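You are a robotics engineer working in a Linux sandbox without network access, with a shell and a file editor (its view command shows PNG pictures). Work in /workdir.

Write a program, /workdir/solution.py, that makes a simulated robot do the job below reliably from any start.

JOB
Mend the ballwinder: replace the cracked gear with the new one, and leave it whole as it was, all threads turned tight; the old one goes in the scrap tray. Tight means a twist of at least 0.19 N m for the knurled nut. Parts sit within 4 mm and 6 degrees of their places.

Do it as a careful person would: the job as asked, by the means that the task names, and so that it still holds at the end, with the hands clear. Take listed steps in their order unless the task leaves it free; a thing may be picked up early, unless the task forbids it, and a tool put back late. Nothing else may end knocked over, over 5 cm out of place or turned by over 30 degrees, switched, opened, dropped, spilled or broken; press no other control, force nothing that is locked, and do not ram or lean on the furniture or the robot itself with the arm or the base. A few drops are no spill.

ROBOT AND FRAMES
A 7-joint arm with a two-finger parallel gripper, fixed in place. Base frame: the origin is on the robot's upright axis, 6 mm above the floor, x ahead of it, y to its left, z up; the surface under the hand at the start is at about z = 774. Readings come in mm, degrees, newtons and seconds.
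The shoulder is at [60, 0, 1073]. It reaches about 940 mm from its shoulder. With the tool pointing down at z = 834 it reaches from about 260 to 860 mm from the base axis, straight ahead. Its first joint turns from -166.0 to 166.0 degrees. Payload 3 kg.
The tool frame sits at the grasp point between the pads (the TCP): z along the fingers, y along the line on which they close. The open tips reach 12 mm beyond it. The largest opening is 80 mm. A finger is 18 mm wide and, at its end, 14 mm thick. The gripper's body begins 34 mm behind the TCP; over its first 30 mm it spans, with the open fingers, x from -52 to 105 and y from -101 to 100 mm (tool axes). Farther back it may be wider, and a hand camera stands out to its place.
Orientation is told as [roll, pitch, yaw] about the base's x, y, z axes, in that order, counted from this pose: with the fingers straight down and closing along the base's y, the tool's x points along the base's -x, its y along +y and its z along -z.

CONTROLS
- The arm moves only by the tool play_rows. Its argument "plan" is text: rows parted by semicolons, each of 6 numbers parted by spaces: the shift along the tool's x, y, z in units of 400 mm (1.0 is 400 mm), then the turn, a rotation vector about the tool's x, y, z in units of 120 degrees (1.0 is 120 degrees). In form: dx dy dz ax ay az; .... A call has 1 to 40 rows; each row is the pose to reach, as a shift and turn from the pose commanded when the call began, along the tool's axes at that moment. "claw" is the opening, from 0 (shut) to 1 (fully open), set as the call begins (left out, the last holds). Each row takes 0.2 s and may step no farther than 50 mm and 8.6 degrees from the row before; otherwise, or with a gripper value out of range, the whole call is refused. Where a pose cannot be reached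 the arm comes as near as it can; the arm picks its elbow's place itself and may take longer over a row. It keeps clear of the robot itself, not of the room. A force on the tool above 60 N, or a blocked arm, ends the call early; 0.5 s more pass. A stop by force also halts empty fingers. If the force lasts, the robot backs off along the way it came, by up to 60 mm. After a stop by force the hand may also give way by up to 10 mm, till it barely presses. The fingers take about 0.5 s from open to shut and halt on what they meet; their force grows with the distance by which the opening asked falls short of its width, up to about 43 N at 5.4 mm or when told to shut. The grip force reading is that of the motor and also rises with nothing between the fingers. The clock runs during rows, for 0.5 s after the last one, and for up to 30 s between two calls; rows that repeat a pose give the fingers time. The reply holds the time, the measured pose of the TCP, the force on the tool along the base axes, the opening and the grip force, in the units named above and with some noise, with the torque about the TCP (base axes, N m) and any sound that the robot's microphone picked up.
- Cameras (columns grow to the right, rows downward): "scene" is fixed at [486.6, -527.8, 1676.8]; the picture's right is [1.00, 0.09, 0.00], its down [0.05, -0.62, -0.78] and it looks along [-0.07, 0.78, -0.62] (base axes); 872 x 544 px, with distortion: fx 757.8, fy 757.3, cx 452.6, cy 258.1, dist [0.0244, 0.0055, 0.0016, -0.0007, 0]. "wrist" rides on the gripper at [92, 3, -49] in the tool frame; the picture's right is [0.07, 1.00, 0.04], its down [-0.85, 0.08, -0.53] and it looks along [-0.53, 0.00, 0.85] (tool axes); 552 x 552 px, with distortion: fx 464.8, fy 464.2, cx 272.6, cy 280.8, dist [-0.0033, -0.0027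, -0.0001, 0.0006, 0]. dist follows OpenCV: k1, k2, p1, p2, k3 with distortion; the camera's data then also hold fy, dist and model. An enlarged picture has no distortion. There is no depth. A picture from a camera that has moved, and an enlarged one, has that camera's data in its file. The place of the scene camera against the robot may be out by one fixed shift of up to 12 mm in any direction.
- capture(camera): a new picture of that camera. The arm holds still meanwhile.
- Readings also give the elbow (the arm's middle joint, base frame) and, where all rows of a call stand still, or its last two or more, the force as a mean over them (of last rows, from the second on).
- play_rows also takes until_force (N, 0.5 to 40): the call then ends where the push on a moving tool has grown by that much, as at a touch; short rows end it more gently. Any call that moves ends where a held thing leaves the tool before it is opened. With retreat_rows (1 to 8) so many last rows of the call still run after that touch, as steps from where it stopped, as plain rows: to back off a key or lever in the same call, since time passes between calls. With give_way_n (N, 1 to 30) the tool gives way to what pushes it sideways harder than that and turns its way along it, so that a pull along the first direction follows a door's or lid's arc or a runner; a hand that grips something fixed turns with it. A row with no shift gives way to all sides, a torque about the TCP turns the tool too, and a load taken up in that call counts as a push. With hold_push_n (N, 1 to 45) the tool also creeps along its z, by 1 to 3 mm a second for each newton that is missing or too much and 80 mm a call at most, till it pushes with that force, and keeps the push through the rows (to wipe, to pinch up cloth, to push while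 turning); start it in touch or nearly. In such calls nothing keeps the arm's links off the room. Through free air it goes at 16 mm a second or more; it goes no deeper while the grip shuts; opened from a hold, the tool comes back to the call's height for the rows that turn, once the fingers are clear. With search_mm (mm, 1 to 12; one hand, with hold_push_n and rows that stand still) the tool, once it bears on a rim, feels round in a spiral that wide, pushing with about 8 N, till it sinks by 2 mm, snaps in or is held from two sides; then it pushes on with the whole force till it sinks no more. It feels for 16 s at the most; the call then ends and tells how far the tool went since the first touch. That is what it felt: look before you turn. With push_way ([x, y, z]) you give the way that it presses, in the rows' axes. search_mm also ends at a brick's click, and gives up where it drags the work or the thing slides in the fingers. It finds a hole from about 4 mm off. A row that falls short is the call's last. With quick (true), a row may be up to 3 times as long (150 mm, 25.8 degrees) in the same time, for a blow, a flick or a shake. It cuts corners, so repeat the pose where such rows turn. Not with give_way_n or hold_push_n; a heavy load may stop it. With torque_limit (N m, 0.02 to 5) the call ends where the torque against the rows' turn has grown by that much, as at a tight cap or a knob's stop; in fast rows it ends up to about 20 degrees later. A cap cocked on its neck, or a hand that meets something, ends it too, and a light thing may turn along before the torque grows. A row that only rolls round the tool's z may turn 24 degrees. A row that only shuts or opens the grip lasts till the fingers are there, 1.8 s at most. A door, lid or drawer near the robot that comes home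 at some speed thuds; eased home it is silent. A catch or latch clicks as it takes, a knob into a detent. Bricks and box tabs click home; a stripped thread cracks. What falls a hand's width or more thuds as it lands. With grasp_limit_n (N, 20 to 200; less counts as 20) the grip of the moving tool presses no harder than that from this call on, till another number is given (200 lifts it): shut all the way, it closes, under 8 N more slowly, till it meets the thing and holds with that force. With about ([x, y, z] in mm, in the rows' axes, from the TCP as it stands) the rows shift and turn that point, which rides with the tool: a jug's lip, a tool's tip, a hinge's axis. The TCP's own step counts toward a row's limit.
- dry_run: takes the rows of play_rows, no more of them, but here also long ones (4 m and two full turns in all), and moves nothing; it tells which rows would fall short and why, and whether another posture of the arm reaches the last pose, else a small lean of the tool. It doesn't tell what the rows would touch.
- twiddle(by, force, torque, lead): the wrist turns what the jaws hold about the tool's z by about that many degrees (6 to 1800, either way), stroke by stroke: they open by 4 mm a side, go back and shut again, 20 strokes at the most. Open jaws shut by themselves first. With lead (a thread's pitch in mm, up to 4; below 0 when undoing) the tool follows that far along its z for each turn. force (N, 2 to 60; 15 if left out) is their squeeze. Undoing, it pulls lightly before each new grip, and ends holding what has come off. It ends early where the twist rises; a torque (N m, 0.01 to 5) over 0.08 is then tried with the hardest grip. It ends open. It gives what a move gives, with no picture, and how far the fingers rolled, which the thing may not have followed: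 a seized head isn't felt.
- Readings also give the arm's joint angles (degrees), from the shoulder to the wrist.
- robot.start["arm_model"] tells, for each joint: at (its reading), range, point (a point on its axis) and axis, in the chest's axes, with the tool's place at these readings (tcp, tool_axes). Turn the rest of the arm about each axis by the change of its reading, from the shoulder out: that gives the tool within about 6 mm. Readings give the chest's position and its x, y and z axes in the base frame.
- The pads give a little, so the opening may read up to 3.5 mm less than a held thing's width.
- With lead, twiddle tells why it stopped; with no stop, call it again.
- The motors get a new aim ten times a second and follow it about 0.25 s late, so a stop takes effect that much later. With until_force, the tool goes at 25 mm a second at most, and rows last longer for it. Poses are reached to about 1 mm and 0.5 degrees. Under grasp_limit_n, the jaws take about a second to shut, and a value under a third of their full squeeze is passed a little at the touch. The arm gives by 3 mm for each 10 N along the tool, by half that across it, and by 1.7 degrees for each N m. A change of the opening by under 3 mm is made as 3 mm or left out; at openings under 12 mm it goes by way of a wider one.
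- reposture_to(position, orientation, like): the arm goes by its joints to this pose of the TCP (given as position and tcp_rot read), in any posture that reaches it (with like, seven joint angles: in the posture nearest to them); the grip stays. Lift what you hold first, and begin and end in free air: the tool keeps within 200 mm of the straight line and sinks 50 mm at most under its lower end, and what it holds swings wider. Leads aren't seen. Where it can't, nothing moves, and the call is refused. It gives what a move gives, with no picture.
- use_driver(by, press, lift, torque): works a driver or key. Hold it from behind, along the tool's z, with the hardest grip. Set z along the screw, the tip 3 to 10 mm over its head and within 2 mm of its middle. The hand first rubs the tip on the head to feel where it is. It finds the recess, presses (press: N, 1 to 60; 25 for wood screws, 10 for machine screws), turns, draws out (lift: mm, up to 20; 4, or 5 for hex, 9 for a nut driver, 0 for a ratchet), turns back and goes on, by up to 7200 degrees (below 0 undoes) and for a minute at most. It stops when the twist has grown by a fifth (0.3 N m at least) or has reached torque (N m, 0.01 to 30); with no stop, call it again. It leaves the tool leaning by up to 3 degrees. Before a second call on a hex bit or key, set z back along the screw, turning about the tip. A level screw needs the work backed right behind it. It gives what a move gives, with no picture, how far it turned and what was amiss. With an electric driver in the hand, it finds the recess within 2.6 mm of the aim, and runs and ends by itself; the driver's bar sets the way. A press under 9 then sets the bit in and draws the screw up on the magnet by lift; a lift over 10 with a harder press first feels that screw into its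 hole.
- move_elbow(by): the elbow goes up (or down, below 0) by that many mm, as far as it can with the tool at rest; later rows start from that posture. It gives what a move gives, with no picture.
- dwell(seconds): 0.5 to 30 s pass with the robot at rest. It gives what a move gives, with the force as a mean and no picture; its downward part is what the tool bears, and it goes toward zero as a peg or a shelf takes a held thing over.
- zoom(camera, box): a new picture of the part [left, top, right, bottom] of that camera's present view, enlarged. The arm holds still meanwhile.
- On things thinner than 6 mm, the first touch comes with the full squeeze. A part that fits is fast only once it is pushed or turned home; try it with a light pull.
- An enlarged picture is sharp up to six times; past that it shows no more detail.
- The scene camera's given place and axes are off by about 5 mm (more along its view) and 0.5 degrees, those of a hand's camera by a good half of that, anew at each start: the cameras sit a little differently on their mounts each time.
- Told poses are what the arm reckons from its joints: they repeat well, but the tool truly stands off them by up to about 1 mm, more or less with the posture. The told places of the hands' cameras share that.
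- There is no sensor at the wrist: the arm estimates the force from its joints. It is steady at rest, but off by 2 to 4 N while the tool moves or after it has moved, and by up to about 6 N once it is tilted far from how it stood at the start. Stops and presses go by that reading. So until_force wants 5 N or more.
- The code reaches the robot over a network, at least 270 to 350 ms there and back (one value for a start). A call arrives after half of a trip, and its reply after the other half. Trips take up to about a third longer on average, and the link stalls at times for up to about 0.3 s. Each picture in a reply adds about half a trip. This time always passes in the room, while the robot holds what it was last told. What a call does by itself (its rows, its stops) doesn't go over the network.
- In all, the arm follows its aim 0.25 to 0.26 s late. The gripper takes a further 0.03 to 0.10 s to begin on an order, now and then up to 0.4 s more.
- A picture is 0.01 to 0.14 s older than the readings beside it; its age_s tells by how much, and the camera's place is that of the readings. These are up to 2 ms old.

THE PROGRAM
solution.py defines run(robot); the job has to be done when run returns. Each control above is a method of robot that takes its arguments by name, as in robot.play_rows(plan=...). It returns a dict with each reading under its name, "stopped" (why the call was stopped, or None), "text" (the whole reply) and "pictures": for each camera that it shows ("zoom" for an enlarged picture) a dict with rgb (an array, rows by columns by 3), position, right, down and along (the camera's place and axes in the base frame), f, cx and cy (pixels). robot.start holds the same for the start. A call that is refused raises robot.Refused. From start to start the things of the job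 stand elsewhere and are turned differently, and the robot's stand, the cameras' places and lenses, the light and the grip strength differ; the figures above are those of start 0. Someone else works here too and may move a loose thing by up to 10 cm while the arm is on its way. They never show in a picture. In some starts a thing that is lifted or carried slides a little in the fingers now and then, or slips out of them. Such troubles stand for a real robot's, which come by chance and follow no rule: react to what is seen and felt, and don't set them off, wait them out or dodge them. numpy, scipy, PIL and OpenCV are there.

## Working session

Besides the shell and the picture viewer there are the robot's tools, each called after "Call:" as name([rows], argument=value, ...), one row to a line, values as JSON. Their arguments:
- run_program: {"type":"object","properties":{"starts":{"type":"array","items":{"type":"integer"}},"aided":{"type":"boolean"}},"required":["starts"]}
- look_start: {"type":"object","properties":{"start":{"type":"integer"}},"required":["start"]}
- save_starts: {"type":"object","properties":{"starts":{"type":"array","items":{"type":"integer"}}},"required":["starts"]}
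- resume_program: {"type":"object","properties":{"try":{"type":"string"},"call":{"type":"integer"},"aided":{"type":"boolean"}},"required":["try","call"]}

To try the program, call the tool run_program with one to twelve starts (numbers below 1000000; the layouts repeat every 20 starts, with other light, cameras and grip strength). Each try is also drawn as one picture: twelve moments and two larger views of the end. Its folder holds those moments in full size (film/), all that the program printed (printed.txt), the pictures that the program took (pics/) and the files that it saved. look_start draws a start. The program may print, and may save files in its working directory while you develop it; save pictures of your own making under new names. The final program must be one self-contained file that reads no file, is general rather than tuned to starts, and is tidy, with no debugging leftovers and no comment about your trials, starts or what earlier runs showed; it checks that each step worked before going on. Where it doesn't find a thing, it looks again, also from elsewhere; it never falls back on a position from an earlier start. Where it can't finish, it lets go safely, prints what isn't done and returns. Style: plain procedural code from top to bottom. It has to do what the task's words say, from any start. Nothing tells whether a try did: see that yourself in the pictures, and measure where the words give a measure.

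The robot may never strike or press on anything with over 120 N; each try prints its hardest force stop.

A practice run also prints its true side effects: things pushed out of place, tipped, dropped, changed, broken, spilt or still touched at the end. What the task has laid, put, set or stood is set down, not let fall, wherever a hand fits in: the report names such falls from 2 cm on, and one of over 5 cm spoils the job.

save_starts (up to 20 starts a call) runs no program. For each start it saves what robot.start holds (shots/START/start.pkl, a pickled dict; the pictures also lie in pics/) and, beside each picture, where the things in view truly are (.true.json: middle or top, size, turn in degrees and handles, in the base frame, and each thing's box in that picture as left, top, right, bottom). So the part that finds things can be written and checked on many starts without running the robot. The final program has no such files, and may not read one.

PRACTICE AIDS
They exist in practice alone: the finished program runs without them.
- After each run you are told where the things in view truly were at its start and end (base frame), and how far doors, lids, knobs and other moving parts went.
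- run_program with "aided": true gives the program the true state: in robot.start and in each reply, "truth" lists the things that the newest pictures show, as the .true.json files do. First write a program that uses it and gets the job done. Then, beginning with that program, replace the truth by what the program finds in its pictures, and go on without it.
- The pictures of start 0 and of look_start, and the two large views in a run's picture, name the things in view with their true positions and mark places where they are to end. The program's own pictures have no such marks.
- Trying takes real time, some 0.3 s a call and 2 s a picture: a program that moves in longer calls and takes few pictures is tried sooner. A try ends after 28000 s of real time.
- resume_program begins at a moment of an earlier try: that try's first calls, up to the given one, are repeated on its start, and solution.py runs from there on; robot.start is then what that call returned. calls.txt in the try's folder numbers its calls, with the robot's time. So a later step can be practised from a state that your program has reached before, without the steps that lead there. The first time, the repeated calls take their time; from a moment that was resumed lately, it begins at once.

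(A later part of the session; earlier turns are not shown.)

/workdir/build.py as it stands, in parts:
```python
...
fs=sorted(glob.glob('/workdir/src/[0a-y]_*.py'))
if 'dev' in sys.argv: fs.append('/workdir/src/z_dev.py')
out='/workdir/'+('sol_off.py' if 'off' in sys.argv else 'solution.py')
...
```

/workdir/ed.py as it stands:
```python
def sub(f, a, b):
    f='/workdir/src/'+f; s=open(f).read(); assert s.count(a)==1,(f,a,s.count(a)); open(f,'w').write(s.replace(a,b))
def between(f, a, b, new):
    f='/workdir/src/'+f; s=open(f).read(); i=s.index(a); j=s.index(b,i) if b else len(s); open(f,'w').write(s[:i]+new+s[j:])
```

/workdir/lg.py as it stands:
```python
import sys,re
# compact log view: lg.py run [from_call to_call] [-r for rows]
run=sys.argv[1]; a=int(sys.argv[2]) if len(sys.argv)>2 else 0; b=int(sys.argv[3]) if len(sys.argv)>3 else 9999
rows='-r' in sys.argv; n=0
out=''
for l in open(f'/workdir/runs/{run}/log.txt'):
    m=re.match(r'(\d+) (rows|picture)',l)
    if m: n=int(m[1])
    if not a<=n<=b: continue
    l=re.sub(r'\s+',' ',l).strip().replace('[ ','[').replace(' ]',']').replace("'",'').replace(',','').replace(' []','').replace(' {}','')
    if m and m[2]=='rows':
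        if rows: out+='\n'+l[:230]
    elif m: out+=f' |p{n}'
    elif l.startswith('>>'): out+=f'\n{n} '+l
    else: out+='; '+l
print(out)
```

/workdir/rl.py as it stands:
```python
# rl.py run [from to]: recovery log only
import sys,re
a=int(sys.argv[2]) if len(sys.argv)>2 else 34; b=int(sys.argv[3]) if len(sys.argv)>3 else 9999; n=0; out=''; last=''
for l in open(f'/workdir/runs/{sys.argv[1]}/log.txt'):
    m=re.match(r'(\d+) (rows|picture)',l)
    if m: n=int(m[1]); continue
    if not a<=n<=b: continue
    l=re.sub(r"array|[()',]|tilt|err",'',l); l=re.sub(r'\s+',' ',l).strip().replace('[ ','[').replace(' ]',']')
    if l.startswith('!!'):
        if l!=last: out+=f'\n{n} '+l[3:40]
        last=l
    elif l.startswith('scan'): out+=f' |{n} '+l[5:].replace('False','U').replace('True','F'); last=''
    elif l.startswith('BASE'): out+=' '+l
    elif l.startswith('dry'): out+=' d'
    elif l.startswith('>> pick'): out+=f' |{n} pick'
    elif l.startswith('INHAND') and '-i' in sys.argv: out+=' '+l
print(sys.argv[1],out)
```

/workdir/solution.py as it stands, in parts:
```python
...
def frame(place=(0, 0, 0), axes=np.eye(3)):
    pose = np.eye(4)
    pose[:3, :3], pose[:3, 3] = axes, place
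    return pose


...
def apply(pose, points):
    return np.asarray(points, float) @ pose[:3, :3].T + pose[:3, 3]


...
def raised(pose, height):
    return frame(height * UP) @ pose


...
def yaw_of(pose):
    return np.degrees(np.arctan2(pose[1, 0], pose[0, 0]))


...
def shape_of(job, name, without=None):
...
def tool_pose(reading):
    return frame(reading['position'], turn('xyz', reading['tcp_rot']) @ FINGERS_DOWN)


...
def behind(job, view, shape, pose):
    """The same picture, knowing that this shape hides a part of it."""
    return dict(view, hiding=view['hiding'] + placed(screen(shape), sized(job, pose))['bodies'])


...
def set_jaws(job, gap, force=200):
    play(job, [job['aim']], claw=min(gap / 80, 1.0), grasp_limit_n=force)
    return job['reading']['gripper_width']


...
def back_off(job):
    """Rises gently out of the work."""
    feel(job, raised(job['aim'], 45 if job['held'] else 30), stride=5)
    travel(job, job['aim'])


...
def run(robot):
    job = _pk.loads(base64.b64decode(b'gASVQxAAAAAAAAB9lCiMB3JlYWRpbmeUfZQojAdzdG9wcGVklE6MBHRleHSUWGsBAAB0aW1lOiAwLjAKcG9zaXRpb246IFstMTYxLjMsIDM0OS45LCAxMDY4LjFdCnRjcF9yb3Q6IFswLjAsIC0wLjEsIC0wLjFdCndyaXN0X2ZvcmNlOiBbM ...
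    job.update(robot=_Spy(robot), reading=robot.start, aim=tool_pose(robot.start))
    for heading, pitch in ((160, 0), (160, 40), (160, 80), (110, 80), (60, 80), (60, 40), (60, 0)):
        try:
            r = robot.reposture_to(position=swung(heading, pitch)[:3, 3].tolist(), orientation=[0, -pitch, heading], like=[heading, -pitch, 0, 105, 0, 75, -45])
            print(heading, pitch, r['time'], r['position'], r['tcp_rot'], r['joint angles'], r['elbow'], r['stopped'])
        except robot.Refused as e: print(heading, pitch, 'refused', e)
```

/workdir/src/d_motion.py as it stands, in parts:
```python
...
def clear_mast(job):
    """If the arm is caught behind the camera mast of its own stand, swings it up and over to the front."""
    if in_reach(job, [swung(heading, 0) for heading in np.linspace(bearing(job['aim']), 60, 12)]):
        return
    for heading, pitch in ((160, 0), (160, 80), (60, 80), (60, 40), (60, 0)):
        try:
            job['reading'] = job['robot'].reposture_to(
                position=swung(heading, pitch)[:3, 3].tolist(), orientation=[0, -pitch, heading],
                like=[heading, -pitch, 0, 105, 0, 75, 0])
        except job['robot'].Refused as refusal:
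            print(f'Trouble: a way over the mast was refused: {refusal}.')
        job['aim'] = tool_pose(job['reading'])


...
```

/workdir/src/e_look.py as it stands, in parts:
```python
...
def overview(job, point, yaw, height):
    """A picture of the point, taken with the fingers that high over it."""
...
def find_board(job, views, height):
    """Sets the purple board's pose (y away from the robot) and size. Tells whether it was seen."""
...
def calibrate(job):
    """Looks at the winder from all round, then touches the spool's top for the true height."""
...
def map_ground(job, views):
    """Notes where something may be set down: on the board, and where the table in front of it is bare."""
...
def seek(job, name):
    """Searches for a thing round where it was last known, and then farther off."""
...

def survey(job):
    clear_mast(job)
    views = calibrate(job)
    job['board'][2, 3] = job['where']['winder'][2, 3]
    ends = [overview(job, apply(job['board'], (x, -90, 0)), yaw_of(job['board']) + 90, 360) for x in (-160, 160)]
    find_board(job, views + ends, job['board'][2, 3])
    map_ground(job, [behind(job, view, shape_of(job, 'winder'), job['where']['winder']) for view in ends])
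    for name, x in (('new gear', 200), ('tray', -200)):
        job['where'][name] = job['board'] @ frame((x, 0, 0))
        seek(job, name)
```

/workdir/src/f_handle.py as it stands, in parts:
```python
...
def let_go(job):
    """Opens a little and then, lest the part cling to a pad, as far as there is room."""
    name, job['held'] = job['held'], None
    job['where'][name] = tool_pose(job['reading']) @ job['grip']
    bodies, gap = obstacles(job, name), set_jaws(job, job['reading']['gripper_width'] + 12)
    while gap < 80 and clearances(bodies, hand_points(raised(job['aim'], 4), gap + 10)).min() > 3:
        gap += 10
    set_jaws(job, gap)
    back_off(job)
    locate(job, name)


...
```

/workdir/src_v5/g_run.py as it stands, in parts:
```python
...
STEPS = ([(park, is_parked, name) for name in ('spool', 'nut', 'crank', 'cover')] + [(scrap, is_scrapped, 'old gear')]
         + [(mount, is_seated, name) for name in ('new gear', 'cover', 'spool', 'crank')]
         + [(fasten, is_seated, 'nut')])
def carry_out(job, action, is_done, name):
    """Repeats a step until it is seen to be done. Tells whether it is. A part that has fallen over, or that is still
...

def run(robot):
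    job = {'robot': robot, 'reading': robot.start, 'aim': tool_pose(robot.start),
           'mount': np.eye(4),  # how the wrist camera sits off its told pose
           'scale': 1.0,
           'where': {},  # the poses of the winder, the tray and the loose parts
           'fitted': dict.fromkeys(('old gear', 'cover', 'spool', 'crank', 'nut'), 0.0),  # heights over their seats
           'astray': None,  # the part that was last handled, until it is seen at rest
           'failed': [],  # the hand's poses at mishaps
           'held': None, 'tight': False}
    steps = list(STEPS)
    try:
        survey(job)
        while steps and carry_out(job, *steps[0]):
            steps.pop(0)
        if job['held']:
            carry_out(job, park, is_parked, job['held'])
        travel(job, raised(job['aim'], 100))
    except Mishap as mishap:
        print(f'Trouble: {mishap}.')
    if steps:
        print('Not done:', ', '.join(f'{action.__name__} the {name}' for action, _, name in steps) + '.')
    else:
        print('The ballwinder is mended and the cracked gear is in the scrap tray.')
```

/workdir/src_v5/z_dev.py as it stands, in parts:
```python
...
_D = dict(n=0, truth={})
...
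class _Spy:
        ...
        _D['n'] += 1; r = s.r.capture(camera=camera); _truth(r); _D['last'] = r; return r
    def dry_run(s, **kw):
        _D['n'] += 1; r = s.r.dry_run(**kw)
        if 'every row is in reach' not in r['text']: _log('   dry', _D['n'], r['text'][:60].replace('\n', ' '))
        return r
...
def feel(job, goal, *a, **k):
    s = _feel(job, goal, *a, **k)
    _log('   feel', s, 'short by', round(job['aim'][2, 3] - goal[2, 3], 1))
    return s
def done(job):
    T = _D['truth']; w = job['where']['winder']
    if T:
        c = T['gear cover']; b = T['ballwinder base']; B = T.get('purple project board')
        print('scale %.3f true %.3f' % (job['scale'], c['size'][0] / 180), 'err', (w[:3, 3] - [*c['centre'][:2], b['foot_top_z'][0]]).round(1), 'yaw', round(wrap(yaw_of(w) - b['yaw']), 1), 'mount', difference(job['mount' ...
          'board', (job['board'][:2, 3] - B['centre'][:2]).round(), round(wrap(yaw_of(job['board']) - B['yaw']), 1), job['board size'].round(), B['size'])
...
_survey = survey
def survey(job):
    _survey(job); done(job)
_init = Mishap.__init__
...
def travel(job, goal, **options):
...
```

```bash
cd /workdir && python3 - <<'E'
from ed import *
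sub('f_handle.py',"gap + 10)).min() > 3","gap + 16)).min() > 3")
between('e_look.py','def survey(job):',None,'''def survey(job):
    """Finds the winder, the free ground, the new gear and the tray. Tells whether that worked."""
    job.update(mount=np.eye(4), scale=1.0, where={})
    try:
        views = calibrate(job)
        job['board'][2, 3] = job['where']['winder'][2, 3]
        board, winder = job['board'], job['where']['winder']
        ends = [overview(job, apply(board, (x, -90, 0)), yaw_of(board) + 90, 360) for x in (-160, 160)]
        find_board(job, views + ends, board[2, 3])
        map_ground(job, [behind(job, view, shape_of(job, 'winder'), winder) for view in ends])
        for name, x in (('new gear', 200), ('tray', -200)):
            job['where'][name] = job['board'] @ frame((x, 0, 0))
            seek(job, name)
    except Mishap as mishap:
        print(f'Trouble: {mishap}.')
        return False
    return True
''')
between('g_run.py','def run(robot):',None,'''def withdraw(job):
    """Sets down whatever is still held, and takes the hand clear."""
    if job['held']:
        carry_out(job, park, is_parked, job['held'])
    try:
        if job['held']:
            feel(job, raised(job['aim'], -300))
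            job['held'] = None
        set_jaws(job, job['reading']['gripper_width'] + 10)
        back_off(job)
        travel(job, raised(job['aim'], 80))
    except Mishap as mishap:
        print(f'Trouble: {mishap}.')


def run(robot):
    job = {'robot': robot, 'reading': robot.start, 'aim': tool_pose(robot.start),
           'mount': np.eye(4),  # how the wrist camera sits off its told pose
           'scale': 1.0,
           'where': {},  # the poses of the winder, the tray and the loose parts
           'fitted': dict.fromkeys(('old gear', 'cover', 'spool', 'crank', 'nut'), 0.0),  # heights over their seats
           'astray': None,  # the part that was last handled, until it is seen at rest
           'failed': [],  # the hand's poses at mishaps
           'held': None, 'tight': False}
    steps = list(STEPS)
    clear_mast(job)
    if any(survey(job) for _ in range(3)):
        while steps and carry_out(job, *steps[0]):
            steps.pop(0)
    withdraw(job)
    if steps:
        print('Not done:', ', '.join(f'{action.__name__} the {name}' for action, _, name in steps) + '.')
    else:
        print('The ballwinder is mended and the cracked gear is in the scrap tray.')
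''')
sub('z_dev.py',"    def dry_run(s, **kw):","    def reposture_to(s, **kw):\n        _D['n'] += 1; return s.r.reposture_to(**kw)\n    def dry_run(s, **kw):")
E
python3 build.py dev; python3 -m pyflakes solution.py 2>&1 | head
```

```text
python3.13: No module named pyflakes
```

Call:
run_program(starts=[24,29,25,33,20,36], aided=true)

```text
start 24: the program ran to its end; ended at 382 s after 123 calls; force stops 0; side effects: none; picture: runs/045_start24/film.png
truly, at the start (base frame, mm): ballwinder base middle [285.0, 643.0, 839.0], turned -20.0 degrees; large gear middle [227.0, 664.0, 841.0], turned -20.0 degrees; new gear middle [473.0, 595.0, 809.0], turned -175.0 degrees; gear cover middle [273.0, 647.0, 845.0], turned -20.0 degrees; winding spool middle [320.0, 630.0, 881.0], turned -20.0 degrees; crank middle [205.0, 672.0, 877.0], turned 160.0 degrees; knurled nut middle [227.0, 664.0, 877.0], turned -20.0 degrees; scrap top [79.0, 709.0, 802.0], turned 144.0 degrees; small orange t-shirt middle [-165.0, 543.0, 806.0], its own corners (two of the hem, then the upper outer ends) [[-86.0, 538.0, 776.0], [-158.0, 538.0, 776.0], [-202.0, 647.0, 775.0], [-120.0, 460.0, 775.0]], the middle of its top edge [-245.0, 575.0, 779.0], 20% lying open
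truly, at the end (base frame, mm): ballwinder base middle [285.0, 643.0, 839.0], turned -20.0 degrees; large gear middle [227.0, 664.0, 841.0], turned -20.0 degrees; gear cover middle [273.0, 647.0, 845.0], turned -20.0 degrees; winding spool middle [320.0, 630.0, 881.0], turned -20.0 degrees; crank middle [205.0, 672.0, 877.0], turned 160.0 degrees; knurled nut middle [227.0, 664.0, 877.0], turned -20.0 degrees; scrap top [79.0, 709.0, 802.0], turned 144.0 degrees; scrap tray middle [79.0, 709.0, 808.0], turned 144.0 degrees; ballwinder leaflet middle [244.0, 981.0, 907.0], turned -7.0 degrees; iron heat dial middle [-60.0, 877.0, 853.0], turned to 0.0 degrees (shut 0.0, open 270.0); purple project board middle [320.0, 648.0, 786.0], turned -4.0 degrees; iron middle [-62.0, 862.0, 850.0], turned 83.0 degrees; starch bottle trigger middle [525.0, 938.0, 955.0], turned to -0.0 degrees (shut 0.0, open 20.0)
truly, parts that move: iron heat dial turns from 0 (shut) to 270 (open) degrees: 0 at the start, 0 to 0 on the way, 0 at the end; starch bottle trigger turns from 0 (shut) to 20 (open) degrees: -0 at the start, -0 to -0 on the way, -0 at the end; bobbin winder start key slides from 0 (shut) to 2 (open) mm: -0 at the start, -0 to -0 on the way, -0 at the end; presser foot lever turns from 0 (shut) to 50 (open) degrees: 48 at the start, 48 to 48 on the way, 48 at the end; sewing machine start key slides from 0 (shut) to 2 (open) mm: -0 at the start, -0 to -0 on the way, -0 at the end
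Trouble: a way over the mast was refused: it found no way there; nothing moved.
scale 1.021 true 1.028 err [ 0.6 -0.7  1.1] yaw -0.3 mount [ 1.8 -1.3 -1.5  0.   0.1 -0.2] board [-0. -2.] 0.1 [608. 216.] [607.0, 213.0, 23.0]
scale 1.020 true 1.028 err [ 0.6 -0.7  1. ] yaw -0.4 mount [ 1.8 -1.5 -1.4 -0.   0.1 -0.1] board [-0. -3.] -0.0 [609. 215.] [607.0, 213.0, 23.0]
scale 1.027 true 1.028 err [ 0.5 -0.6  0.3] yaw -0.2 mount [ 1.7 -1.9 -2.7 -0.1  0.2 -0.2] board [-0. -1.] 0.1 [610. 216.] [607.0, 213.0, 23.0]
Not done: park the spool, park the nut, park the crank, park the cover, scrap the old gear, mount the new gear, mount the cover, mount the spool, mount the crank, fasten the nut.

start 29: the program ran to its end; ended at 379 s after 121 calls; force stops 0; side effects: none; picture: runs/045_start29/film.png
truly, at the start (base frame, mm): ballwinder base middle [581.0, 301.0, 837.0], turned -70.0 degrees; large gear middle [560.0, 359.0, 839.0], turned -70.0 degrees; new gear middle [653.0, 113.0, 806.0], turned -36.0 degrees; gear cover middle [577.0, 312.0, 843.0], turned -70.0 degrees; winding spool middle [594.0, 266.0, 879.0], turned -70.0 degrees; crank middle [552.0, 380.0, 875.0], turned 110.0 degrees; knurled nut middle [560.0, 359.0, 875.0], turned -70.0 degrees; scrap top [460.0, 495.0, 800.0], turned -121.0 degrees; small orange t-shirt middle [158.0, 478.0, 803.0], its own corners (two of the hem, then the upper outer ends) [[217.0, 425.0, 773.0], [160.0, 470.0, 773.0], [193.0, 582.0, 773.0], [142.0, 385.0, 773.0]], the middle of its top edge [115.0, 553.0, 777.0], 20% lying open; scrap tray middle [460.0, 495.0, 806.0], turned -121.0 degrees; button blank middle [56.0, 624.0, 775.0], turned -43.0 degrees; coat button middle [182.0, 700.0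, 779.0], turned -34.0 degrees
truly, at the end (base frame, mm): ballwinder base middle [581.0, 301.0, 837.0], turned -70.0 degrees; large gear middle [560.0, 359.0, 839.0], turned -70.0 degrees; new gear middle [653.0, 113.0, 806.0], turned -36.0 degrees; gear cover middle [577.0, 312.0, 843.0], turned -70.0 degrees; winding spool middle [594.0, 266.0, 879.0], turned -70.0 degrees; crank middle [552.0, 380.0, 875.0], turned 110.0 degrees; knurled nut middle [560.0, 359.0, 875.0], turned -70.0 degrees; scrap top [460.0, 495.0, 800.0], turned -121.0 degrees; scrap tray middle [460.0, 495.0, 806.0], turned -121.0 degrees; iron heat dial middle [447.0, 676.0, 851.0], turned to 0.0 degrees (shut 0.0, open 270.0); ballwinder leaflet middle [750.0, 569.0, 904.0], turned -45.0 degrees; purple project board middle [586.0, 286.0, 784.0], turned -48.0 degrees; iron middle [436.0, 665.0, 847.0], turned 45.0 degrees
truly, parts that move: iron heat dial turns from 0 (shut) to 270 (open) degrees: 0 at the start, 0 to 0 on the way, 0 at the end; starch bottle trigger turns from 0 (shut) to 20 (open) degrees: -0 at the start, -0 to -0 on the way, -0 at the end
scale 1.024 true 1.022 err [-0.2  0.4  0. ] yaw 0.2 mount [ 0.5 -1.4 -1.  -0.3 -0.2  0. ] board [-1. -0.] 0.5 [584. 225.] [582.0, 221.0, 24.0]
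scale 1.025 true 1.022 err [-0.1  0.4  0. ] yaw 0.1 mount [ 0.1 -1.2 -1.5 -0.2 -0.2  0.1] board [-1. -0.] 0.5 [585. 224.] [582.0, 221.0, 24.0]
scale 1.022 true 1.022 err [-0.1  0.4  0.4] yaw 0.2 mount [ 0.1 -1.6 -0.8 -0.3 -0.2  0. ] board [-1. -0.] 0.7 [584. 225.] [582.0, 221.0, 24.0]
Not done: park the spool, park the nut, park the crank, park the cover, scrap the old gear, mount the new gear, mount the cover, mount the spool, mount the crank, fasten the nut.

start 25: the program ran to its end; ended at 345 s after 118 calls; force stops 0; side effects: none; picture: runs/045_start25/film.png
truly, at the start (base frame, mm): ballwinder base middle [552.0, 344.0, 835.0], turned -35.0 degrees; large gear middle [504.0, 378.0, 836.0], turned -35.0 degrees; new gear middle [648.0, 149.0, 805.0], turned -153.0 degrees; gear cover middle [542.0, 351.0, 840.0], turned -35.0 degrees; winding spool middle [581.0, 324.0, 875.0], turned -35.0 degrees; crank middle [485.0, 391.0, 871.0], turned 145.0 degrees; knurled nut middle [504.0, 378.0, 871.0], turned -35.0 degrees; scrap top [447.0, 515.0, 799.0], turned 12.0 degrees; scrap tray middle [447.0, 515.0, 805.0], turned 12.0 degrees; purple project board middle [581.0, 325.0, 783.0], turned -46.0 degrees; small orange t-shirt middle [118.0, 555.0, 803.0], its own corners (two of the hem, then the upper outer ends) [[177.0, 503.0, 773.0], [120.0, 547.0, 773.0], [152.0, 659.0, 773.0], [103.0, 462.0, 773.0]], the middle of its top edge [74.0, 630.0, 777.0], 20% lying open
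truly, at the end (base frame, mm): ballwinder base middle [552.0, 344.0, 835.0], turned -35.0 degrees; large gear middle [504.0, 378.0, 836.0], turned -35.0 degrees; new gear middle [648.0, 149.0, 805.0], turned -153.0 degrees; gear cover middle [542.0, 351.0, 840.0], turned -35.0 degrees; winding spool middle [581.0, 324.0, 875.0], turned -35.0 degrees; crank middle [486.0, 391.0, 871.0], turned 145.0 degrees; knurled nut middle [504.0, 378.0, 871.0], turned -35.0 degrees; scrap top [447.0, 515.0, 799.0], turned 12.0 degrees; scrap tray middle [447.0, 515.0, 805.0], turned 12.0 degrees; ballwinder leaflet middle [709.0, 652.0, 904.0], turned -45.0 degrees; purple project board middle [581.0, 325.0, 783.0], turned -46.0 degrees; starch bottle trigger middle [898.0, 477.0, 952.0], turned to -0.0 degrees (shut 0.0, open 20.0); iron heat dial middle [405.0, 756.0, 851.0], turned to 0.0 degrees (shut 0.0, open 270.0); iron middle [394.0, 745.0, 847.0], turned 45.0 degrees
truly, parts that move: iron heat dial turns from 0 (shut) to 270 (open) degrees: 0 at the start, 0 to 0 on the way, 0 at the end; starch bottle trigger turns from 0 (shut) to 20 (open) degrees: -0 at the start, -0 to -0 on the way, -0 at the end; bobbin winder start key slides from 0 (shut) to 2 (open) mm: -0 at the start, -0 to -0 on the way, -0 at the end
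scale 0.980 true 0.983 err [ 0.5 -0.3 -0.1] yaw -0.3 mount [ 0.3 -0.5  7.9  0.2 -0.4  0.1] board [-1. -2.] -0.2 [587. 228.] [585.0, 225.0, 23.0]
scale 0.984 true 0.983 err [ 0.4 -0.3 -0.6] yaw -0.2 mount [ 0.3 -1.4  7.2  0.1 -0.4  0.1] board [-0. -1.] -0.1 [588. 228.] [585.0, 225.0, 23.0]
scale 0.982 true 0.983 err [ 0.5 -0.5 -0.1] yaw -0.2 mount [ 0.1 -1.1  7.5  0.1 -0.4  0.1] board [-0. -1.] -0.1 [587. 228.] [585.0, 225.0, 23.0]
Not done: park the spool, park the nut, park the crank, park the cover, scrap the old gear, mount the new gear, mount the cover, mount the spool, mount the crank, fasten the nut.

start 33: the program ran to its end; ended at 358 s after 118 calls; force stops 0; side effects: none; picture: runs/045_start33/film.png
truly, at the start (base frame, mm): ballwinder base middle [251.0, 713.0, 841.0], turned 24.0 degrees; large gear middle [195.0, 688.0, 843.0], turned 24.0 degrees; new gear middle [457.0, 657.0, 810.0], turned 55.0 degrees; gear cover middle [239.0, 708.0, 846.0], turned 24.0 degrees; winding spool middle [284.0, 728.0, 882.0], turned 24.0 degrees; crank middle [174.0, 678.0, 878.0], turned -156.0 degrees; knurled nut middle [195.0, 688.0, 879.0], turned 24.0 degrees; scrap top [56.0, 781.0, 803.0], turned 103.0 degrees
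truly, at the end (base frame, mm): ballwinder base middle [251.0, 713.0, 841.0], turned 24.0 degrees; large gear middle [195.0, 688.0, 843.0], turned 24.0 degrees; new gear middle [457.0, 657.0, 810.0], turned 55.0 degrees; gear cover middle [239.0, 708.0, 846.0], turned 24.0 degrees; winding spool middle [284.0, 728.0, 882.0], turned 24.0 degrees; crank middle [174.0, 678.0, 878.0], turned -156.0 degrees; knurled nut middle [195.0, 688.0, 879.0], turned 24.0 degrees; scrap top [56.0, 781.0, 803.0], turned 103.0 degrees; scrap tray middle [56.0, 781.0, 809.0], turned 103.0 degrees; purple project board middle [282.0, 728.0, 788.0], turned -3.0 degrees; ballwinder leaflet middle [153.0, 1038.0, 909.0], turned -3.0 degrees; iron heat dial middle [-143.0, 912.0, 856.0], turned to 0.0 degrees (shut 0.0, open 270.0)
truly, parts that move: starch bottle trigger turns from 0 (shut) to 20 (open) degrees: -0 at the start, -0 to -0 on the way, -0 at the end; iron heat dial turns from 0 (shut) to 270 (open) degrees: 0 at the start, 0 to 0 on the way, 0 at the end; bobbin winder start key slides from 0 (shut) to 2 (open) mm: -0 at the start, -0 to -0 on the way, -0 at the end
scale 1.012 true 1.017 err [0.9 0.4 0.7] yaw 0.3 mount [-1.3  1.3 -3.   0.   0.2  0.1] board [1. 0.] 0.1 [595. 227.] [592.0, 224.0, 23.0]
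scale 1.015 true 1.017 err [0.8 0.3 0.3] yaw 0.4 mount [-0.8  1.4 -3.6  0.1  0.1 -0. ] board [1. 0.] 0.1 [595. 227.] [592.0, 224.0, 23.0]
scale 1.012 true 1.017 err [0.9 0.3 1. ] yaw 0.3 mount [-1.   1.6 -3.1  0.1  0.2  0.1] board [1. 0.] 0.1 [594. 226.] [592.0, 224.0, 23.0]
Not done: park the spool, park the nut, park the crank, park the cover, scrap the old gear, mount the new gear, mount the cover, mount the spool, mount the crank, fasten the nut.

start 20: the program ran to its end; ended at 372 s after 121 calls; force stops 0; side effects: none; picture: runs/045_start20/film.png
truly, at the start (base frame, mm): ballwinder base middle [538.0, 400.0, 839.0], turned -52.0 degrees; large gear middle [501.0, 448.0, 841.0], turned -52.0 degrees; new gear middle [640.0, 238.0, 809.0], turned 65.0 degrees; gear cover middle [531.0, 410.0, 845.0], turned -52.0 degrees; winding spool middle [560.0, 372.0, 880.0], turned -52.0 degrees; crank middle [487.0, 466.0, 876.0], turned 128.0 degrees; knurled nut middle [501.0, 448.0, 876.0], turned -52.0 degrees; scrap top [451.0, 605.0, 802.0], turned 164.0 degrees; purple project board middle [570.0, 410.0, 786.0], turned -44.0 degrees; scrap tray middle [451.0, 605.0, 808.0], turned 164.0 degrees
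truly, at the end (base frame, mm): ballwinder base middle [538.0, 400.0, 839.0], turned -52.0 degrees; large gear middle [501.0, 448.0, 841.0], turned -52.0 degrees; new gear middle [640.0, 238.0, 809.0], turned 65.0 degrees; gear cover middle [531.0, 410.0, 845.0], turned -52.0 degrees; winding spool middle [560.0, 372.0, 880.0], turned -52.0 degrees; crank middle [487.0, 466.0, 876.0], turned 128.0 degrees; knurled nut middle [501.0, 448.0, 876.0], turned -52.0 degrees; scrap top [451.0, 605.0, 802.0], turned 164.0 degrees; scrap tray middle [451.0, 605.0, 808.0], turned 164.0 degrees; iron heat dial middle [409.0, 814.0, 853.0], turned to 0.0 degrees (shut 0.0, open 270.0); ballwinder leaflet middle [715.0, 714.0, 907.0], turned -44.0 degrees; purple project board middle [570.0, 410.0, 786.0], turned -44.0 degrees; iron middle [399.0, 804.0, 850.0], turned 46.0 degrees
truly, parts that move: iron heat dial turns from 0 (shut) to 270 (open) degrees: 0 at the start, 0 to 0 on the way, 0 at the end; starch bottle trigger turns from 0 (shut) to 20 (open) degrees: -0 at the start, -0 to -0 on the way, -0 at the end; bobbin winder start key slides from 0 (shut) to 2 (open) mm: -0 at the start, -0 to -0 on the way, -0 at the end
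scale 0.998 true 1.000 err [-0.7  0.2  0.2] yaw -0.0 mount [ 0.3 -0.8 -1.8  0.1  0.1  0. ] board [-1. -0.] 0.1 [591. 230.] [590.0, 229.0, 24.0]
scale 1.003 true 1.000 err [-0.8  0.2 -0.5] yaw 0.1 mount [ 0.  -0.8 -2.8  0.1  0.2 -0.1] board [-1.  0.] 0.1 [592. 231.] [590.0, 229.0, 24.0]
scale 1.002 true 1.000 err [-0.6  0.3 -0.2] yaw 0.1 mount [ 0.2 -0.8 -2.9  0.1  0.1 -0.1] board [-1.  0.] 0.1 [592. 231.] [590.0, 229.0, 24.0]
Not done: park the spool, park the nut, park the crank, park the cover, scrap the old gear, mount the new gear, mount the cover, mount the spool, mount the crank, fasten the nut.

start 36: the program ran to its end; ended at 367 s after 118 calls; force stops 0; side effects: none; picture: runs/045_start36/film.png
truly, at the start (base frame, mm): ballwinder base middle [252.0, 637.0, 843.0], turned -5.0 degrees; large gear middle [190.0, 643.0, 845.0], turned -5.0 degrees; new gear middle [405.0, 606.0, 812.0], turned 37.0 degrees; gear cover middle [239.0, 638.0, 849.0], turned -5.0 degrees; winding spool middle [289.0, 634.0, 885.0], turned -5.0 degrees; crank middle [167.0, 645.0, 880.0], turned 175.0 degrees; knurled nut middle [190.0, 643.0, 881.0], turned -5.0 degrees; scrap top [-5.0, 703.0, 805.0], turned -172.0 degrees; small orange t-shirt middle [-238.0, 506.0, 810.0], its own corners (two of the hem, then the upper outer ends) [[-159.0, 508.0, 780.0], [-231.0, 502.0, 779.0], [-284.0, 606.0, 779.0], [-186.0, 427.0, 779.0]], the middle of its top edge [-321.0, 531.0, 783.0], 20% lying open; scrap tray middle [-5.0, 703.0, 811.0], turned -172.0 degrees
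truly, at the end (base frame, mm): ballwinder base middle [252.0, 637.0, 843.0], turned -5.0 degrees; large gear middle [190.0, 643.0, 845.0], turned -5.0 degrees; new gear middle [405.0, 606.0, 812.0], turned 37.0 degrees; gear cover middle [239.0, 638.0, 849.0], turned -5.0 degrees; winding spool middle [289.0, 634.0, 885.0], turned -5.0 degrees; crank middle [168.0, 645.0, 880.0], turned 175.0 degrees; knurled nut middle [190.0, 643.0, 881.0], turned -5.0 degrees; scrap top [-5.0, 703.0, 805.0], turned -172.0 degrees; scrap tray middle [-5.0, 703.0, 811.0], turned -172.0 degrees; iron heat dial middle [-165.0, 848.0, 857.0], turned to 0.0 degrees (shut 0.0, open 270.0); ballwinder leaflet middle [129.0, 979.0, 911.0], turned -2.0 degrees; purple project board middle [241.0, 654.0, 790.0], turned 0.0 degrees; iron middle [-165.0, 833.0, 854.0], turned 88.0 degrees
truly, parts that move: starch bottle trigger turns from 0 (shut) to 20 (open) degrees: -0 at the start, -0 to -0 on the way, -0 at the end; bobbin winder start key slides from 0 (shut) to 2 (open) mm: -0 at the start, -0 to -0 on the way, -0 at the end; iron heat dial turns from 0 (shut) to 270 (open) degrees: 0 at the start, 0 to 0 on the way, 0 at the end
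scale 1.018 true 1.022 err [0.1 0.4 0.3] yaw 0.1 mount [ 0.3  1.3 -2.  -0.2  0.  -0.1] board [-1. -2.] 0.0 [575. 220.] [579.0, 220.0, 24.0]
scale 1.016 true 1.022 err [0.4 0.4 0.4] yaw 0.1 mount [ 0.5  1.2 -1.7 -0.2 -0.1 -0. ] board [-1. -2.] 0.0 [575. 220.] [579.0, 220.0, 24.0]
scale 1.014 true 1.022 err [0.3 0.3 0.5] yaw 0.1 mount [ 0.3  1.3 -1.2 -0.2 -0.   0. ] board [-1. -2.] 0.0 [575. 220.] [579.0, 220.0, 24.0]
Not done: park the spool, park the nut, park the crank, park the cover, scrap the old gear, mount the new gear, mount the cover, mount the spool, mount the crank, fasten the nut.
```

```bash
cd /workdir && python3 - <<'E'
from ed import *
sub('z_dev.py',"    _survey(job); done(job)","    ok = _survey(job); ok and done(job); return ok")
sub('d_motion.py',"(160, 80), (60, 80)","(160, 80), (110, 80), (60, 80)")
E
python3 build.py dev; head -8 runs/045_start24/calls.txt
```

```text
1 0.2 s dry_run
2 4.1 s reposture_to
3 11.4 s reposture_to
4 15.1 s reposture_to
5 17.3 s reposture_to
6 17.7 s capture
7 18.3 s capture
8 20.0 s play_rows
```

Call:
run_program(starts=[24,29,25,33,20], aided=true)

```text
start 24: the program ran to its end; ended at 898 s after 392 calls; force stops 0; side effects: none; picture: runs/046_start24/film.png
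truly, at the start (base frame, mm): ballwinder base middle [285.0, 643.0, 839.0], turned -20.0 degrees; large gear middle [227.0, 664.0, 841.0], turned -20.0 degrees; new gear middle [473.0, 595.0, 809.0], turned -175.0 degrees; gear cover middle [273.0, 647.0, 845.0], turned -20.0 degrees; winding spool middle [320.0, 630.0, 881.0], turned -20.0 degrees; crank middle [205.0, 672.0, 877.0], turned 160.0 degrees; knurled nut middle [227.0, 664.0, 877.0], turned -20.0 degrees; scrap top [79.0, 709.0, 802.0], turned 144.0 degrees; small orange t-shirt middle [-165.0, 543.0, 806.0], its own corners (two of the hem, then the upper outer ends) [[-86.0, 538.0, 776.0], [-158.0, 538.0, 776.0], [-202.0, 647.0, 775.0], [-120.0, 460.0, 775.0]], the middle of its top edge [-245.0, 575.0, 779.0], 20% lying open
truly, at the end (base frame, mm): ballwinder base middle [284.0, 643.0, 839.0], turned -19.0 degrees; large gear middle [226.0, 664.0, 841.0], turned -20.0 degrees; gear cover middle [273.0, 648.0, 845.0], turned -19.0 degrees; winding spool middle [320.0, 632.0, 881.0], turned -18.0 degrees; crank middle [205.0, 672.0, 877.0], turned 159.0 degrees; knurled nut middle [226.0, 664.0, 877.0], turned 101.0 degrees; cracked gear middle [81.0, 711.0, 813.0], turned -18.0 degrees; scrap top [80.0, 712.0, 802.0], turned 144.0 degrees; purple project board middle [321.0, 649.0, 786.0], turned -4.0 degrees; scrap tray middle [80.0, 712.0, 808.0], turned 144.0 degrees; ballwinder leaflet middle [244.0, 981.0, 907.0], turned -7.0 degrees; iron heat dial middle [-60.0, 877.0, 853.0], turned to 0.0 degrees (shut 0.0, open 270.0); iron middle [-62.0, 862.0, 850.0], turned 83.0 degrees
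truly, parts that move: iron heat dial turns from 0 (shut) to 270 (open) degrees: 0 at the start, 0 to 0 on the way, 0 at the end; starch bottle trigger turns from 0 (shut) to 20 (open) degrees: -0 at the start, -0 to -0 on the way, -0 at the end
scale 1.024 true 1.028 err [ 0.6 -0.6  0.9] yaw -0.3 mount [ 2.1 -1.  -2.2  0.   0.1 -0.2] board [ 0. -2.] 0.0 [609. 216.] [607.0, 213.0, 23.0]
The ballwinder is mended and the cracked gear is in the scrap tray.

start 29: the program ran to its end; ended at 1109 s after 446 calls; force stops 0; side effects: none; picture: runs/046_start29/film.png
truly, at the start (base frame, mm): ballwinder base middle [581.0, 301.0, 837.0], turned -70.0 degrees; large gear middle [560.0, 359.0, 839.0], turned -70.0 degrees; new gear middle [653.0, 113.0, 806.0], turned -36.0 degrees; gear cover middle [577.0, 312.0, 843.0], turned -70.0 degrees; winding spool middle [594.0, 266.0, 879.0], turned -70.0 degrees; crank middle [552.0, 380.0, 875.0], turned 110.0 degrees; knurled nut middle [560.0, 359.0, 875.0], turned -70.0 degrees; scrap top [460.0, 495.0, 800.0], turned -121.0 degrees; small orange t-shirt middle [158.0, 478.0, 803.0], its own corners (two of the hem, then the upper outer ends) [[217.0, 425.0, 773.0], [160.0, 470.0, 773.0], [193.0, 582.0, 773.0], [142.0, 385.0, 773.0]], the middle of its top edge [115.0, 553.0, 777.0], 20% lying open; scrap tray middle [460.0, 495.0, 806.0], turned -121.0 degrees; button blank middle [56.0, 624.0, 775.0], turned -43.0 degrees; coat button middle [182.0, 700.0, 779.0], turned -34.0 degrees
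truly, at the end (base frame, mm): ballwinder base middle [580.0, 300.0, 837.0], turned -70.0 degrees; large gear middle [559.0, 358.0, 839.0], turned -71.0 degrees; gear cover middle [577.0, 312.0, 843.0], turned -70.0 degrees; winding spool middle [594.0, 265.0, 879.0], turned -79.0 degrees; crank middle [551.0, 379.0, 875.0], turned 109.0 degrees; knurled nut middle [559.0, 358.0, 875.0], turned -57.0 degrees; cracked gear middle [462.0, 496.0, 811.0], turned -31.0 degrees; scrap top [460.0, 496.0, 800.0], turned -121.0 degrees; purple project board middle [586.0, 286.0, 784.0], turned -48.0 degrees; scrap tray middle [460.0, 496.0, 806.0], turned -121.0 degrees; ballwinder leaflet middle [750.0, 569.0, 904.0], turned -45.0 degrees; starch bottle trigger middle [945.0, 406.0, 952.0], turned to -0.0 degrees (shut 0.0, open 20.0); iron middle [436.0, 665.0, 847.0], turned 45.0 degrees
truly, parts that move: iron heat dial turns from 0 (shut) to 270 (open) degrees: 0 at the start, 0 to 0 on the way, 0 at the end; starch bottle trigger turns from 0 (shut) to 20 (open) degrees: -0 at the start, -0 to -0 on the way, -0 at the end
scale 1.024 true 1.022 err [-0.1  0.4  0.1] yaw 0.2 mount [ 0.6 -1.4 -1.2 -0.3 -0.3  0. ] board [-1. -0.] 0.5 [584. 225.] [582.0, 221.0, 24.0]
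call 183 Trouble: the fingers did not close on the new gear.
The ballwinder is mended and the cracked gear is in the scrap tray.

start 25: the program ran to its end; ended at 846 s after 362 calls; force stops 0; side effects: none; picture: runs/046_start25/film.png
truly, at the start (base frame, mm): ballwinder base middle [552.0, 344.0, 835.0], turned -35.0 degrees; large gear middle [504.0, 378.0, 836.0], turned -35.0 degrees; new gear middle [648.0, 149.0, 805.0], turned -153.0 degrees; gear cover middle [542.0, 351.0, 840.0], turned -35.0 degrees; winding spool middle [581.0, 324.0, 875.0], turned -35.0 degrees; crank middle [485.0, 391.0, 871.0], turned 145.0 degrees; knurled nut middle [504.0, 378.0, 871.0], turned -35.0 degrees; scrap top [447.0, 515.0, 799.0], turned 12.0 degrees; scrap tray middle [447.0, 515.0, 805.0], turned 12.0 degrees; purple project board middle [581.0, 325.0, 783.0], turned -46.0 degrees; small orange t-shirt middle [118.0, 555.0, 803.0], its own corners (two of the hem, then the upper outer ends) [[177.0, 503.0, 773.0], [120.0, 547.0, 773.0], [152.0, 659.0, 773.0], [103.0, 462.0, 773.0]], the middle of its top edge [74.0, 630.0, 777.0], 20% lying open
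truly, at the end (base frame, mm): ballwinder base middle [552.0, 345.0, 835.0], turned -35.0 degrees; large gear middle [504.0, 379.0, 836.0], turned -35.0 degrees; gear cover middle [542.0, 353.0, 840.0], turned -35.0 degrees; winding spool middle [581.0, 324.0, 875.0], turned -25.0 degrees; crank middle [486.0, 391.0, 871.0], turned 145.0 degrees; knurled nut middle [504.0, 379.0, 871.0], turned 20.0 degrees; cracked gear middle [450.0, 518.0, 809.0], turned 12.0 degrees; scrap top [448.0, 517.0, 799.0], turned 12.0 degrees; purple project board middle [582.0, 326.0, 783.0], turned -46.0 degrees; scrap tray middle [448.0, 517.0, 805.0], turned 12.0 degrees; ballwinder leaflet middle [709.0, 652.0, 904.0], turned -45.0 degrees; starch bottle trigger middle [898.0, 477.0, 952.0], turned to -0.0 degrees (shut 0.0, open 20.0)
truly, parts that move: iron heat dial turns from 0 (shut) to 270 (open) degrees: 0 at the start, 0 to 0 on the way, 0 at the end; starch bottle trigger turns from 0 (shut) to 20 (open) degrees: -0 at the start, -0 to -0 on the way, -0 at the end; bobbin winder start key slides from 0 (shut) to 2 (open) mm: -0 at the start, -0 to -0 on the way, -0 at the end
scale 0.980 true 0.983 err [ 0.5 -0.3 -0.1] yaw -0.3 mount [ 0.6 -0.9  8.1  0.2 -0.5  0.1] board [-0. -2.] -0.3 [587. 228.] [585.0, 225.0, 23.0]
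call 211 Trouble: the fingers did not close on the crank.
The ballwinder is mended and the cracked gear is in the scrap tray.

start 33: the program ran to its end; ended at 880 s after 377 calls; force stops 0; side effects: none; picture: runs/046_start33/film.png
truly, at the start (base frame, mm): ballwinder base middle [251.0, 713.0, 841.0], turned 24.0 degrees; large gear middle [195.0, 688.0, 843.0], turned 24.0 degrees; new gear middle [457.0, 657.0, 810.0], turned 55.0 degrees; gear cover middle [239.0, 708.0, 846.0], turned 24.0 degrees; winding spool middle [284.0, 728.0, 882.0], turned 24.0 degrees; crank middle [174.0, 678.0, 878.0], turned -156.0 degrees; knurled nut middle [195.0, 688.0, 879.0], turned 24.0 degrees; scrap top [56.0, 781.0, 803.0], turned 103.0 degrees
truly, at the end (base frame, mm): ballwinder base middle [251.0, 713.0, 841.0], turned 24.0 degrees; large gear middle [195.0, 689.0, 843.0], turned 26.0 degrees; gear cover middle [239.0, 709.0, 846.0], turned 24.0 degrees; winding spool middle [285.0, 729.0, 882.0], turned 27.0 degrees; crank middle [175.0, 679.0, 878.0], turned -155.0 degrees; knurled nut middle [195.0, 689.0, 878.0], turned 135.0 degrees; cracked gear middle [57.0, 782.0, 814.0], turned 38.0 degrees; scrap top [56.0, 781.0, 803.0], turned 103.0 degrees; purple project board middle [283.0, 728.0, 788.0], turned -3.0 degrees; scrap tray middle [56.0, 781.0, 809.0], turned 103.0 degrees; starch bottle trigger middle [398.0, 1007.0, 957.0], turned to -0.0 degrees (shut 0.0, open 20.0); ballwinder leaflet middle [153.0, 1038.0, 909.0], turned -3.0 degrees; starch bottle middle [429.0, 1008.0, 889.0], turned 2.0 degrees
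truly, parts that move: starch bottle trigger turns from 0 (shut) to 20 (open) degrees: -0 at the start, -0 to -0 on the way, -0 at the end; iron heat dial turns from 0 (shut) to 270 (open) degrees: 0 at the start, 0 to 0 on the way, 0 at the end
scale 1.014 true 1.017 err [0.9 0.4 0.4] yaw 0.3 mount [-1.2  1.2 -3.2  0.1  0.2  0.1] board [0. 0.] 0.1 [595. 227.] [592.0, 224.0, 23.0]
call 193 Trouble: the cover met nothing at its seat.
The ballwinder is mended and the cracked gear is in the scrap tray.

start 20: the program ran to its end; ended at 949 s after 403 calls; force stops 0; side effects: none; picture: runs/046_start20/film.png
truly, at the start (base frame, mm): ballwinder base middle [538.0, 400.0, 839.0], turned -52.0 degrees; large gear middle [501.0, 448.0, 841.0], turned -52.0 degrees; new gear middle [640.0, 238.0, 809.0], turned 65.0 degrees; gear cover middle [531.0, 410.0, 845.0], turned -52.0 degrees; winding spool middle [560.0, 372.0, 880.0], turned -52.0 degrees; crank middle [487.0, 466.0, 876.0], turned 128.0 degrees; knurled nut middle [501.0, 448.0, 876.0], turned -52.0 degrees; scrap top [451.0, 605.0, 802.0], turned 164.0 degrees; purple project board middle [570.0, 410.0, 786.0], turned -44.0 degrees; scrap tray middle [451.0, 605.0, 808.0], turned 164.0 degrees
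truly, at the end (base frame, mm): ballwinder base middle [539.0, 401.0, 839.0], turned -52.0 degrees; large gear middle [502.0, 449.0, 841.0], turned -52.0 degrees; gear cover middle [532.0, 411.0, 845.0], turned -52.0 degrees; winding spool middle [561.0, 373.0, 880.0], turned -52.0 degrees; crank middle [488.0, 466.0, 876.0], turned 127.0 degrees; knurled nut middle [502.0, 449.0, 876.0], turned 64.0 degrees; cracked gear middle [451.0, 606.0, 813.0], turned -17.0 degrees; scrap top [451.0, 605.0, 802.0], turned 164.0 degrees; purple project board middle [570.0, 410.0, 786.0], turned -44.0 degrees; scrap tray middle [451.0, 605.0, 808.0], turned 164.0 degrees; ballwinder leaflet middle [715.0, 714.0, 907.0], turned -44.0 degrees; iron heat dial middle [409.0, 814.0, 853.0], turned to 0.0 degrees (shut 0.0, open 270.0); starch bottle trigger middle [929.0, 520.0, 955.0], turned to -0.0 degrees (shut 0.0, open 20.0)
truly, parts that move: iron heat dial turns from 0 (shut) to 270 (open) degrees: 0 at the start, 0 to 0 on the way, 0 at the end; starch bottle trigger turns from 0 (shut) to 20 (open) degrees: -0 at the start, -0 to -0 on the way, -0 at the end; bobbin winder start key slides from 0 (shut) to 2 (open) mm: -0 at the start, -0 to -0 on the way, -0 at the end
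scale 0.998 true 1.000 err [-0.7  0.3  0.2] yaw -0.1 mount [ 0.4 -0.7 -2.   0.1  0.1  0.1] board [-1. -0.] 0.1 [591. 230.] [590.0, 229.0, 24.0]
The ballwinder is mended and the cracked gear is in the scrap tray.
```

```bash
cd /workdir; cp -r src src_v6; python3 lg.py 046_start33 183 215 -r | cut -c1-260; echo; for s in 24 29 25 20; do python3 rl.py 046_start$s; done; grep -c INHAND runs/046*/log.txt
```

```text
183 rows 2 {claw: 1.0} t 436.4 [248.3 712.9 912.4] [0.0 -0.2 60.1] F [0.7 0.3 -0.3] Tz -0.03 w 79.8 |p184; match 0.83 [0.2 0.1 -0.2 0.]; match 0.8 [0.2 0.1 -0.3 0.]; pose_on_pin new gear (0.79 0.2 array([0.  0.1 0.2 0.1 -0.1 -0.]))
184 >> mount cover
184 >> take cover
185 rows 5 {claw: 1.0} t 439.5 [253.0 536.9 912.1] [0.0 0.2 87.3] F [0.5 0.2 0.4] Tz 0.16 w 79.8 |p186; match 0.75 [-0.2 -0. 0.1 -0.]
187 rows 1 {claw: 0.33 grasp_limit_n: 200.0} t 441.7 [253.0 537.3 912.1] [0.0 0.2 87.3] F [0.6 0.0 0.4] Tz 0.16 w 26.6 [mean force: [0.5 0.24 0.35]]
188 rows 28 {until_force: 8.0} t 448.2 [252.8 537.9 793.8] [0.0 0.2 87.2] F [-0.3 -0.2 0.2] Tz 0.1 w 26.6; lower 0.0
189 rows 1 {claw: 0.0 grasp_limit_n: 200.0} t 449.4 [252.8 537.9 793.8] [0.0 0.2 87.2] F [-0.2 -0.4 0.1] Tz 0.09 w 10.5 [mean force: [-0.3 -0.22 0.23]]
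190 rows 5 {until_force: 8.0} t 451.2 [252.4 537.5 808.7] [0.0 0.2 87.3] F [0.6 -0.5 -1.6] Tz -0.01 w 10.5; feel False short by 0.0; load 0.8
191 rows 17 t 455.6 [239.4 709.1 916.0] [-0.2 0.1 113.9] F [0.6 -0.9 -0.4] Tz 0.03 w 10.5 |p192; match 0.58 [-0.2 0.1 0.2 0.1]
192 >> slip_on cover
193 rows 31 {until_force: 8.0} t 463.4 [239.6 708.7 856.2] [0.0 0.2 113.9] F [0.3 -0.7 7.2] Tz 0.06 w 10.5; lower -6.0; height_over -6.0; !! the cover met nothing at its seat
194 rows 9 {until_force: 8.0} t 466.0 [239.7 708.7 897.9] [-0.2 0.0 113.9] F [0.1 -0.4 -2.1] Tz 0.04 w 10.5; feel False short by 0.0
195 rows 2 t 467.3 [239.3 708.4 918.8] [-0.1 0.0 113.9] F [-0.2 0.3 -1.6] Tz 0.03 w 10.5
195 >> park cover
197 rows 21 t 472.8 [253.7 536.3 810.6] [0.2 0.1 87.2] F [-1.3 0.6 -0.4] Tz 0.16 w 10.5 |p198
199 rows 14 {until_force: 8.0} t 476.8 [253.7 537.6 793.8] [0.0 0.1 87.2] F [-0.2 0.3 -0.6] Tz 0.08 w 10.5 ["stopped in row 12: the force on the tool changed by as much as was asked; the commanded pose now lies on the rows line as; lower 0.2; height_over 0.2
200 rows 1 {claw: 0.28 grasp_limit_n: 200.0} t 478.1 [252.8 536.9 794.0] [0.1 0.1 87.2] F [0.9 -0.2 -0.7] Tz 0.1 w 22.8 [mean force: [0.81 -0.01 -0.52]]
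201 rows 1 {claw: 1.0 grasp_limit_n: 200.0} t 479.5 [252.8 536.9 794.0] [0.1 0.1 87.2] F [1.1 -0.3 -0.7] Tz 0.1 w 79.8 [mean force: [1.06 -0.23 -0.74]]
202 rows 6 {until_force: 8.0} t 481.6 [252.9 536.4 823.7] [0.1 0.1 87.2] F [-0.5 0.2 -0.7] Tz -0.04 w 79.8; feel False short by 0.0
203 rows 3 t 483.1 [252.5 536.5 912.5] [0.1 0.1 87.2] F [-0.8 -0.7 -0.5] Tz 0.01 w 79.8
203 >> locate cover
204 rows 1 {claw: 1.0} t 484.1 [254.0 537.7 912.2] [0.1 0.1 87.2] F [-1.1 -0.3 0.2] Tz 0.03 w 79.8 |p205; match 0.76 [-0.5 -1. 0.5 0.]
205 >> mount cover
205 >> take cover
206 rows 2 {claw: 1.0} t 486.0 [253.2 537.2 912.2] [0.1 0.1 87.2] F [0.7 -0.9 -0.2] Tz 0.03 w 79.8 |p207; match 0.75 [0.1 0.1 0.1 0.]
208 rows 1 {claw: 0.33 grasp_limit_n: 200.0} t 488.1 [253.2 537.2 912.2] [0.1 0.1 87.2] F [0.6 -0.8 0.0] Tz 0.04 w 26.6 [mean force: [0.74 -0.75 -0.18]]
209 rows 28 {until_force: 8.0} t 494.5 [253.6 537.0 793.6] [0.1 0.1 87.2] F [-0.3 -0.6 1.2] Tz 0.05 w 26.6; lower 0.0
210 rows 1 {claw: 0.0 grasp_limit_n: 200.0} t 496.2 [253.5 536.9 793.7] [0.1 0.1 87.2] F [-0.4 -0.4 1.1] Tz 0.05 w 10.5 [mean force: [-0.21 -0.62 1.23]]
211 rows 5 {until_force: 8.0} t 498.1 [253.1 536.5 808.6] [0.1 0.1 87.2] F [0.1 0.2 -2.1] Tz 0.1 w 10.5; feel False short by 0.0; load 1.1
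212 rows 17 t 502.5 [239.5 708.9 917.1] [-0.1 0.1 114.1] F [0.3 -1.0 -1.7] Tz 0.06 w 10.5 |p213; match 0.58 [0.3 -0. 0. 0.]
213 >> slip_on cover
214 rows 31 {until_force: 8.0} t 510.5 [239.4 709.4 856.0] [0.0 0.1 114.1] F [-0.5 -0.6 0.6] Tz 0.1 w 10.5 ["stopped in row 31: the force on the tool changed by as much as was asked; the commanded pose now lies on the rows line as; lower -1.9; height_over -1.9
215 rows 1 t 511.6 [239.4 709.4 856.0] [0.0 0.1 114.1] F [-0.4 -0.3 0.3] Tz 0.08 w 10.5 [mean force: [-0.43 -0.3 0.46]]

046_start24  |35 new gear U 0.68 0 0 [-0.3 -0.6 1.] |35 new gear F 0.68 0 0 [-0.3 -0.6 1.] |44 tray U 0.72 0 0 [1. -1.2 0.]
046_start29  |39 tray U 0.76 0 0 [-0.7 0.6 -0.4] |142 crank U 0.77 0 0 [-0.5 -0.8 0.2] |142 crank F 0.77 0 0 [-0.5 -0.8 0.2]
183 the fingers did not close on the new  |196 new gear U 0.65 0 0 [0.1 0.2 1.] |196 new gear F 0.67 0 0 [0.1 0.2 1.]
046_start25  |38 tray U 0.9 0 0 [0.8 0.2 -0.9]
211 the fingers did not close on the cran |224 crank U 0.73 0 0 [0.5 0.1 -0.6] |224 crank F 0.74 0 0 [0.5 0.1 -0.6]
046_start20  |39 tray U 0.79 0 0 [-0.4 0.5 -0.6] |175 tray U 0.88 0 0 [-0.3 0.6 -0.3]
runs/046_start20/log.txt:0
runs/046_start24/log.txt:7
runs/046_start25/log.txt:0
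runs/046_start29/log.txt:4
runs/046_start33/log.txt:5
```

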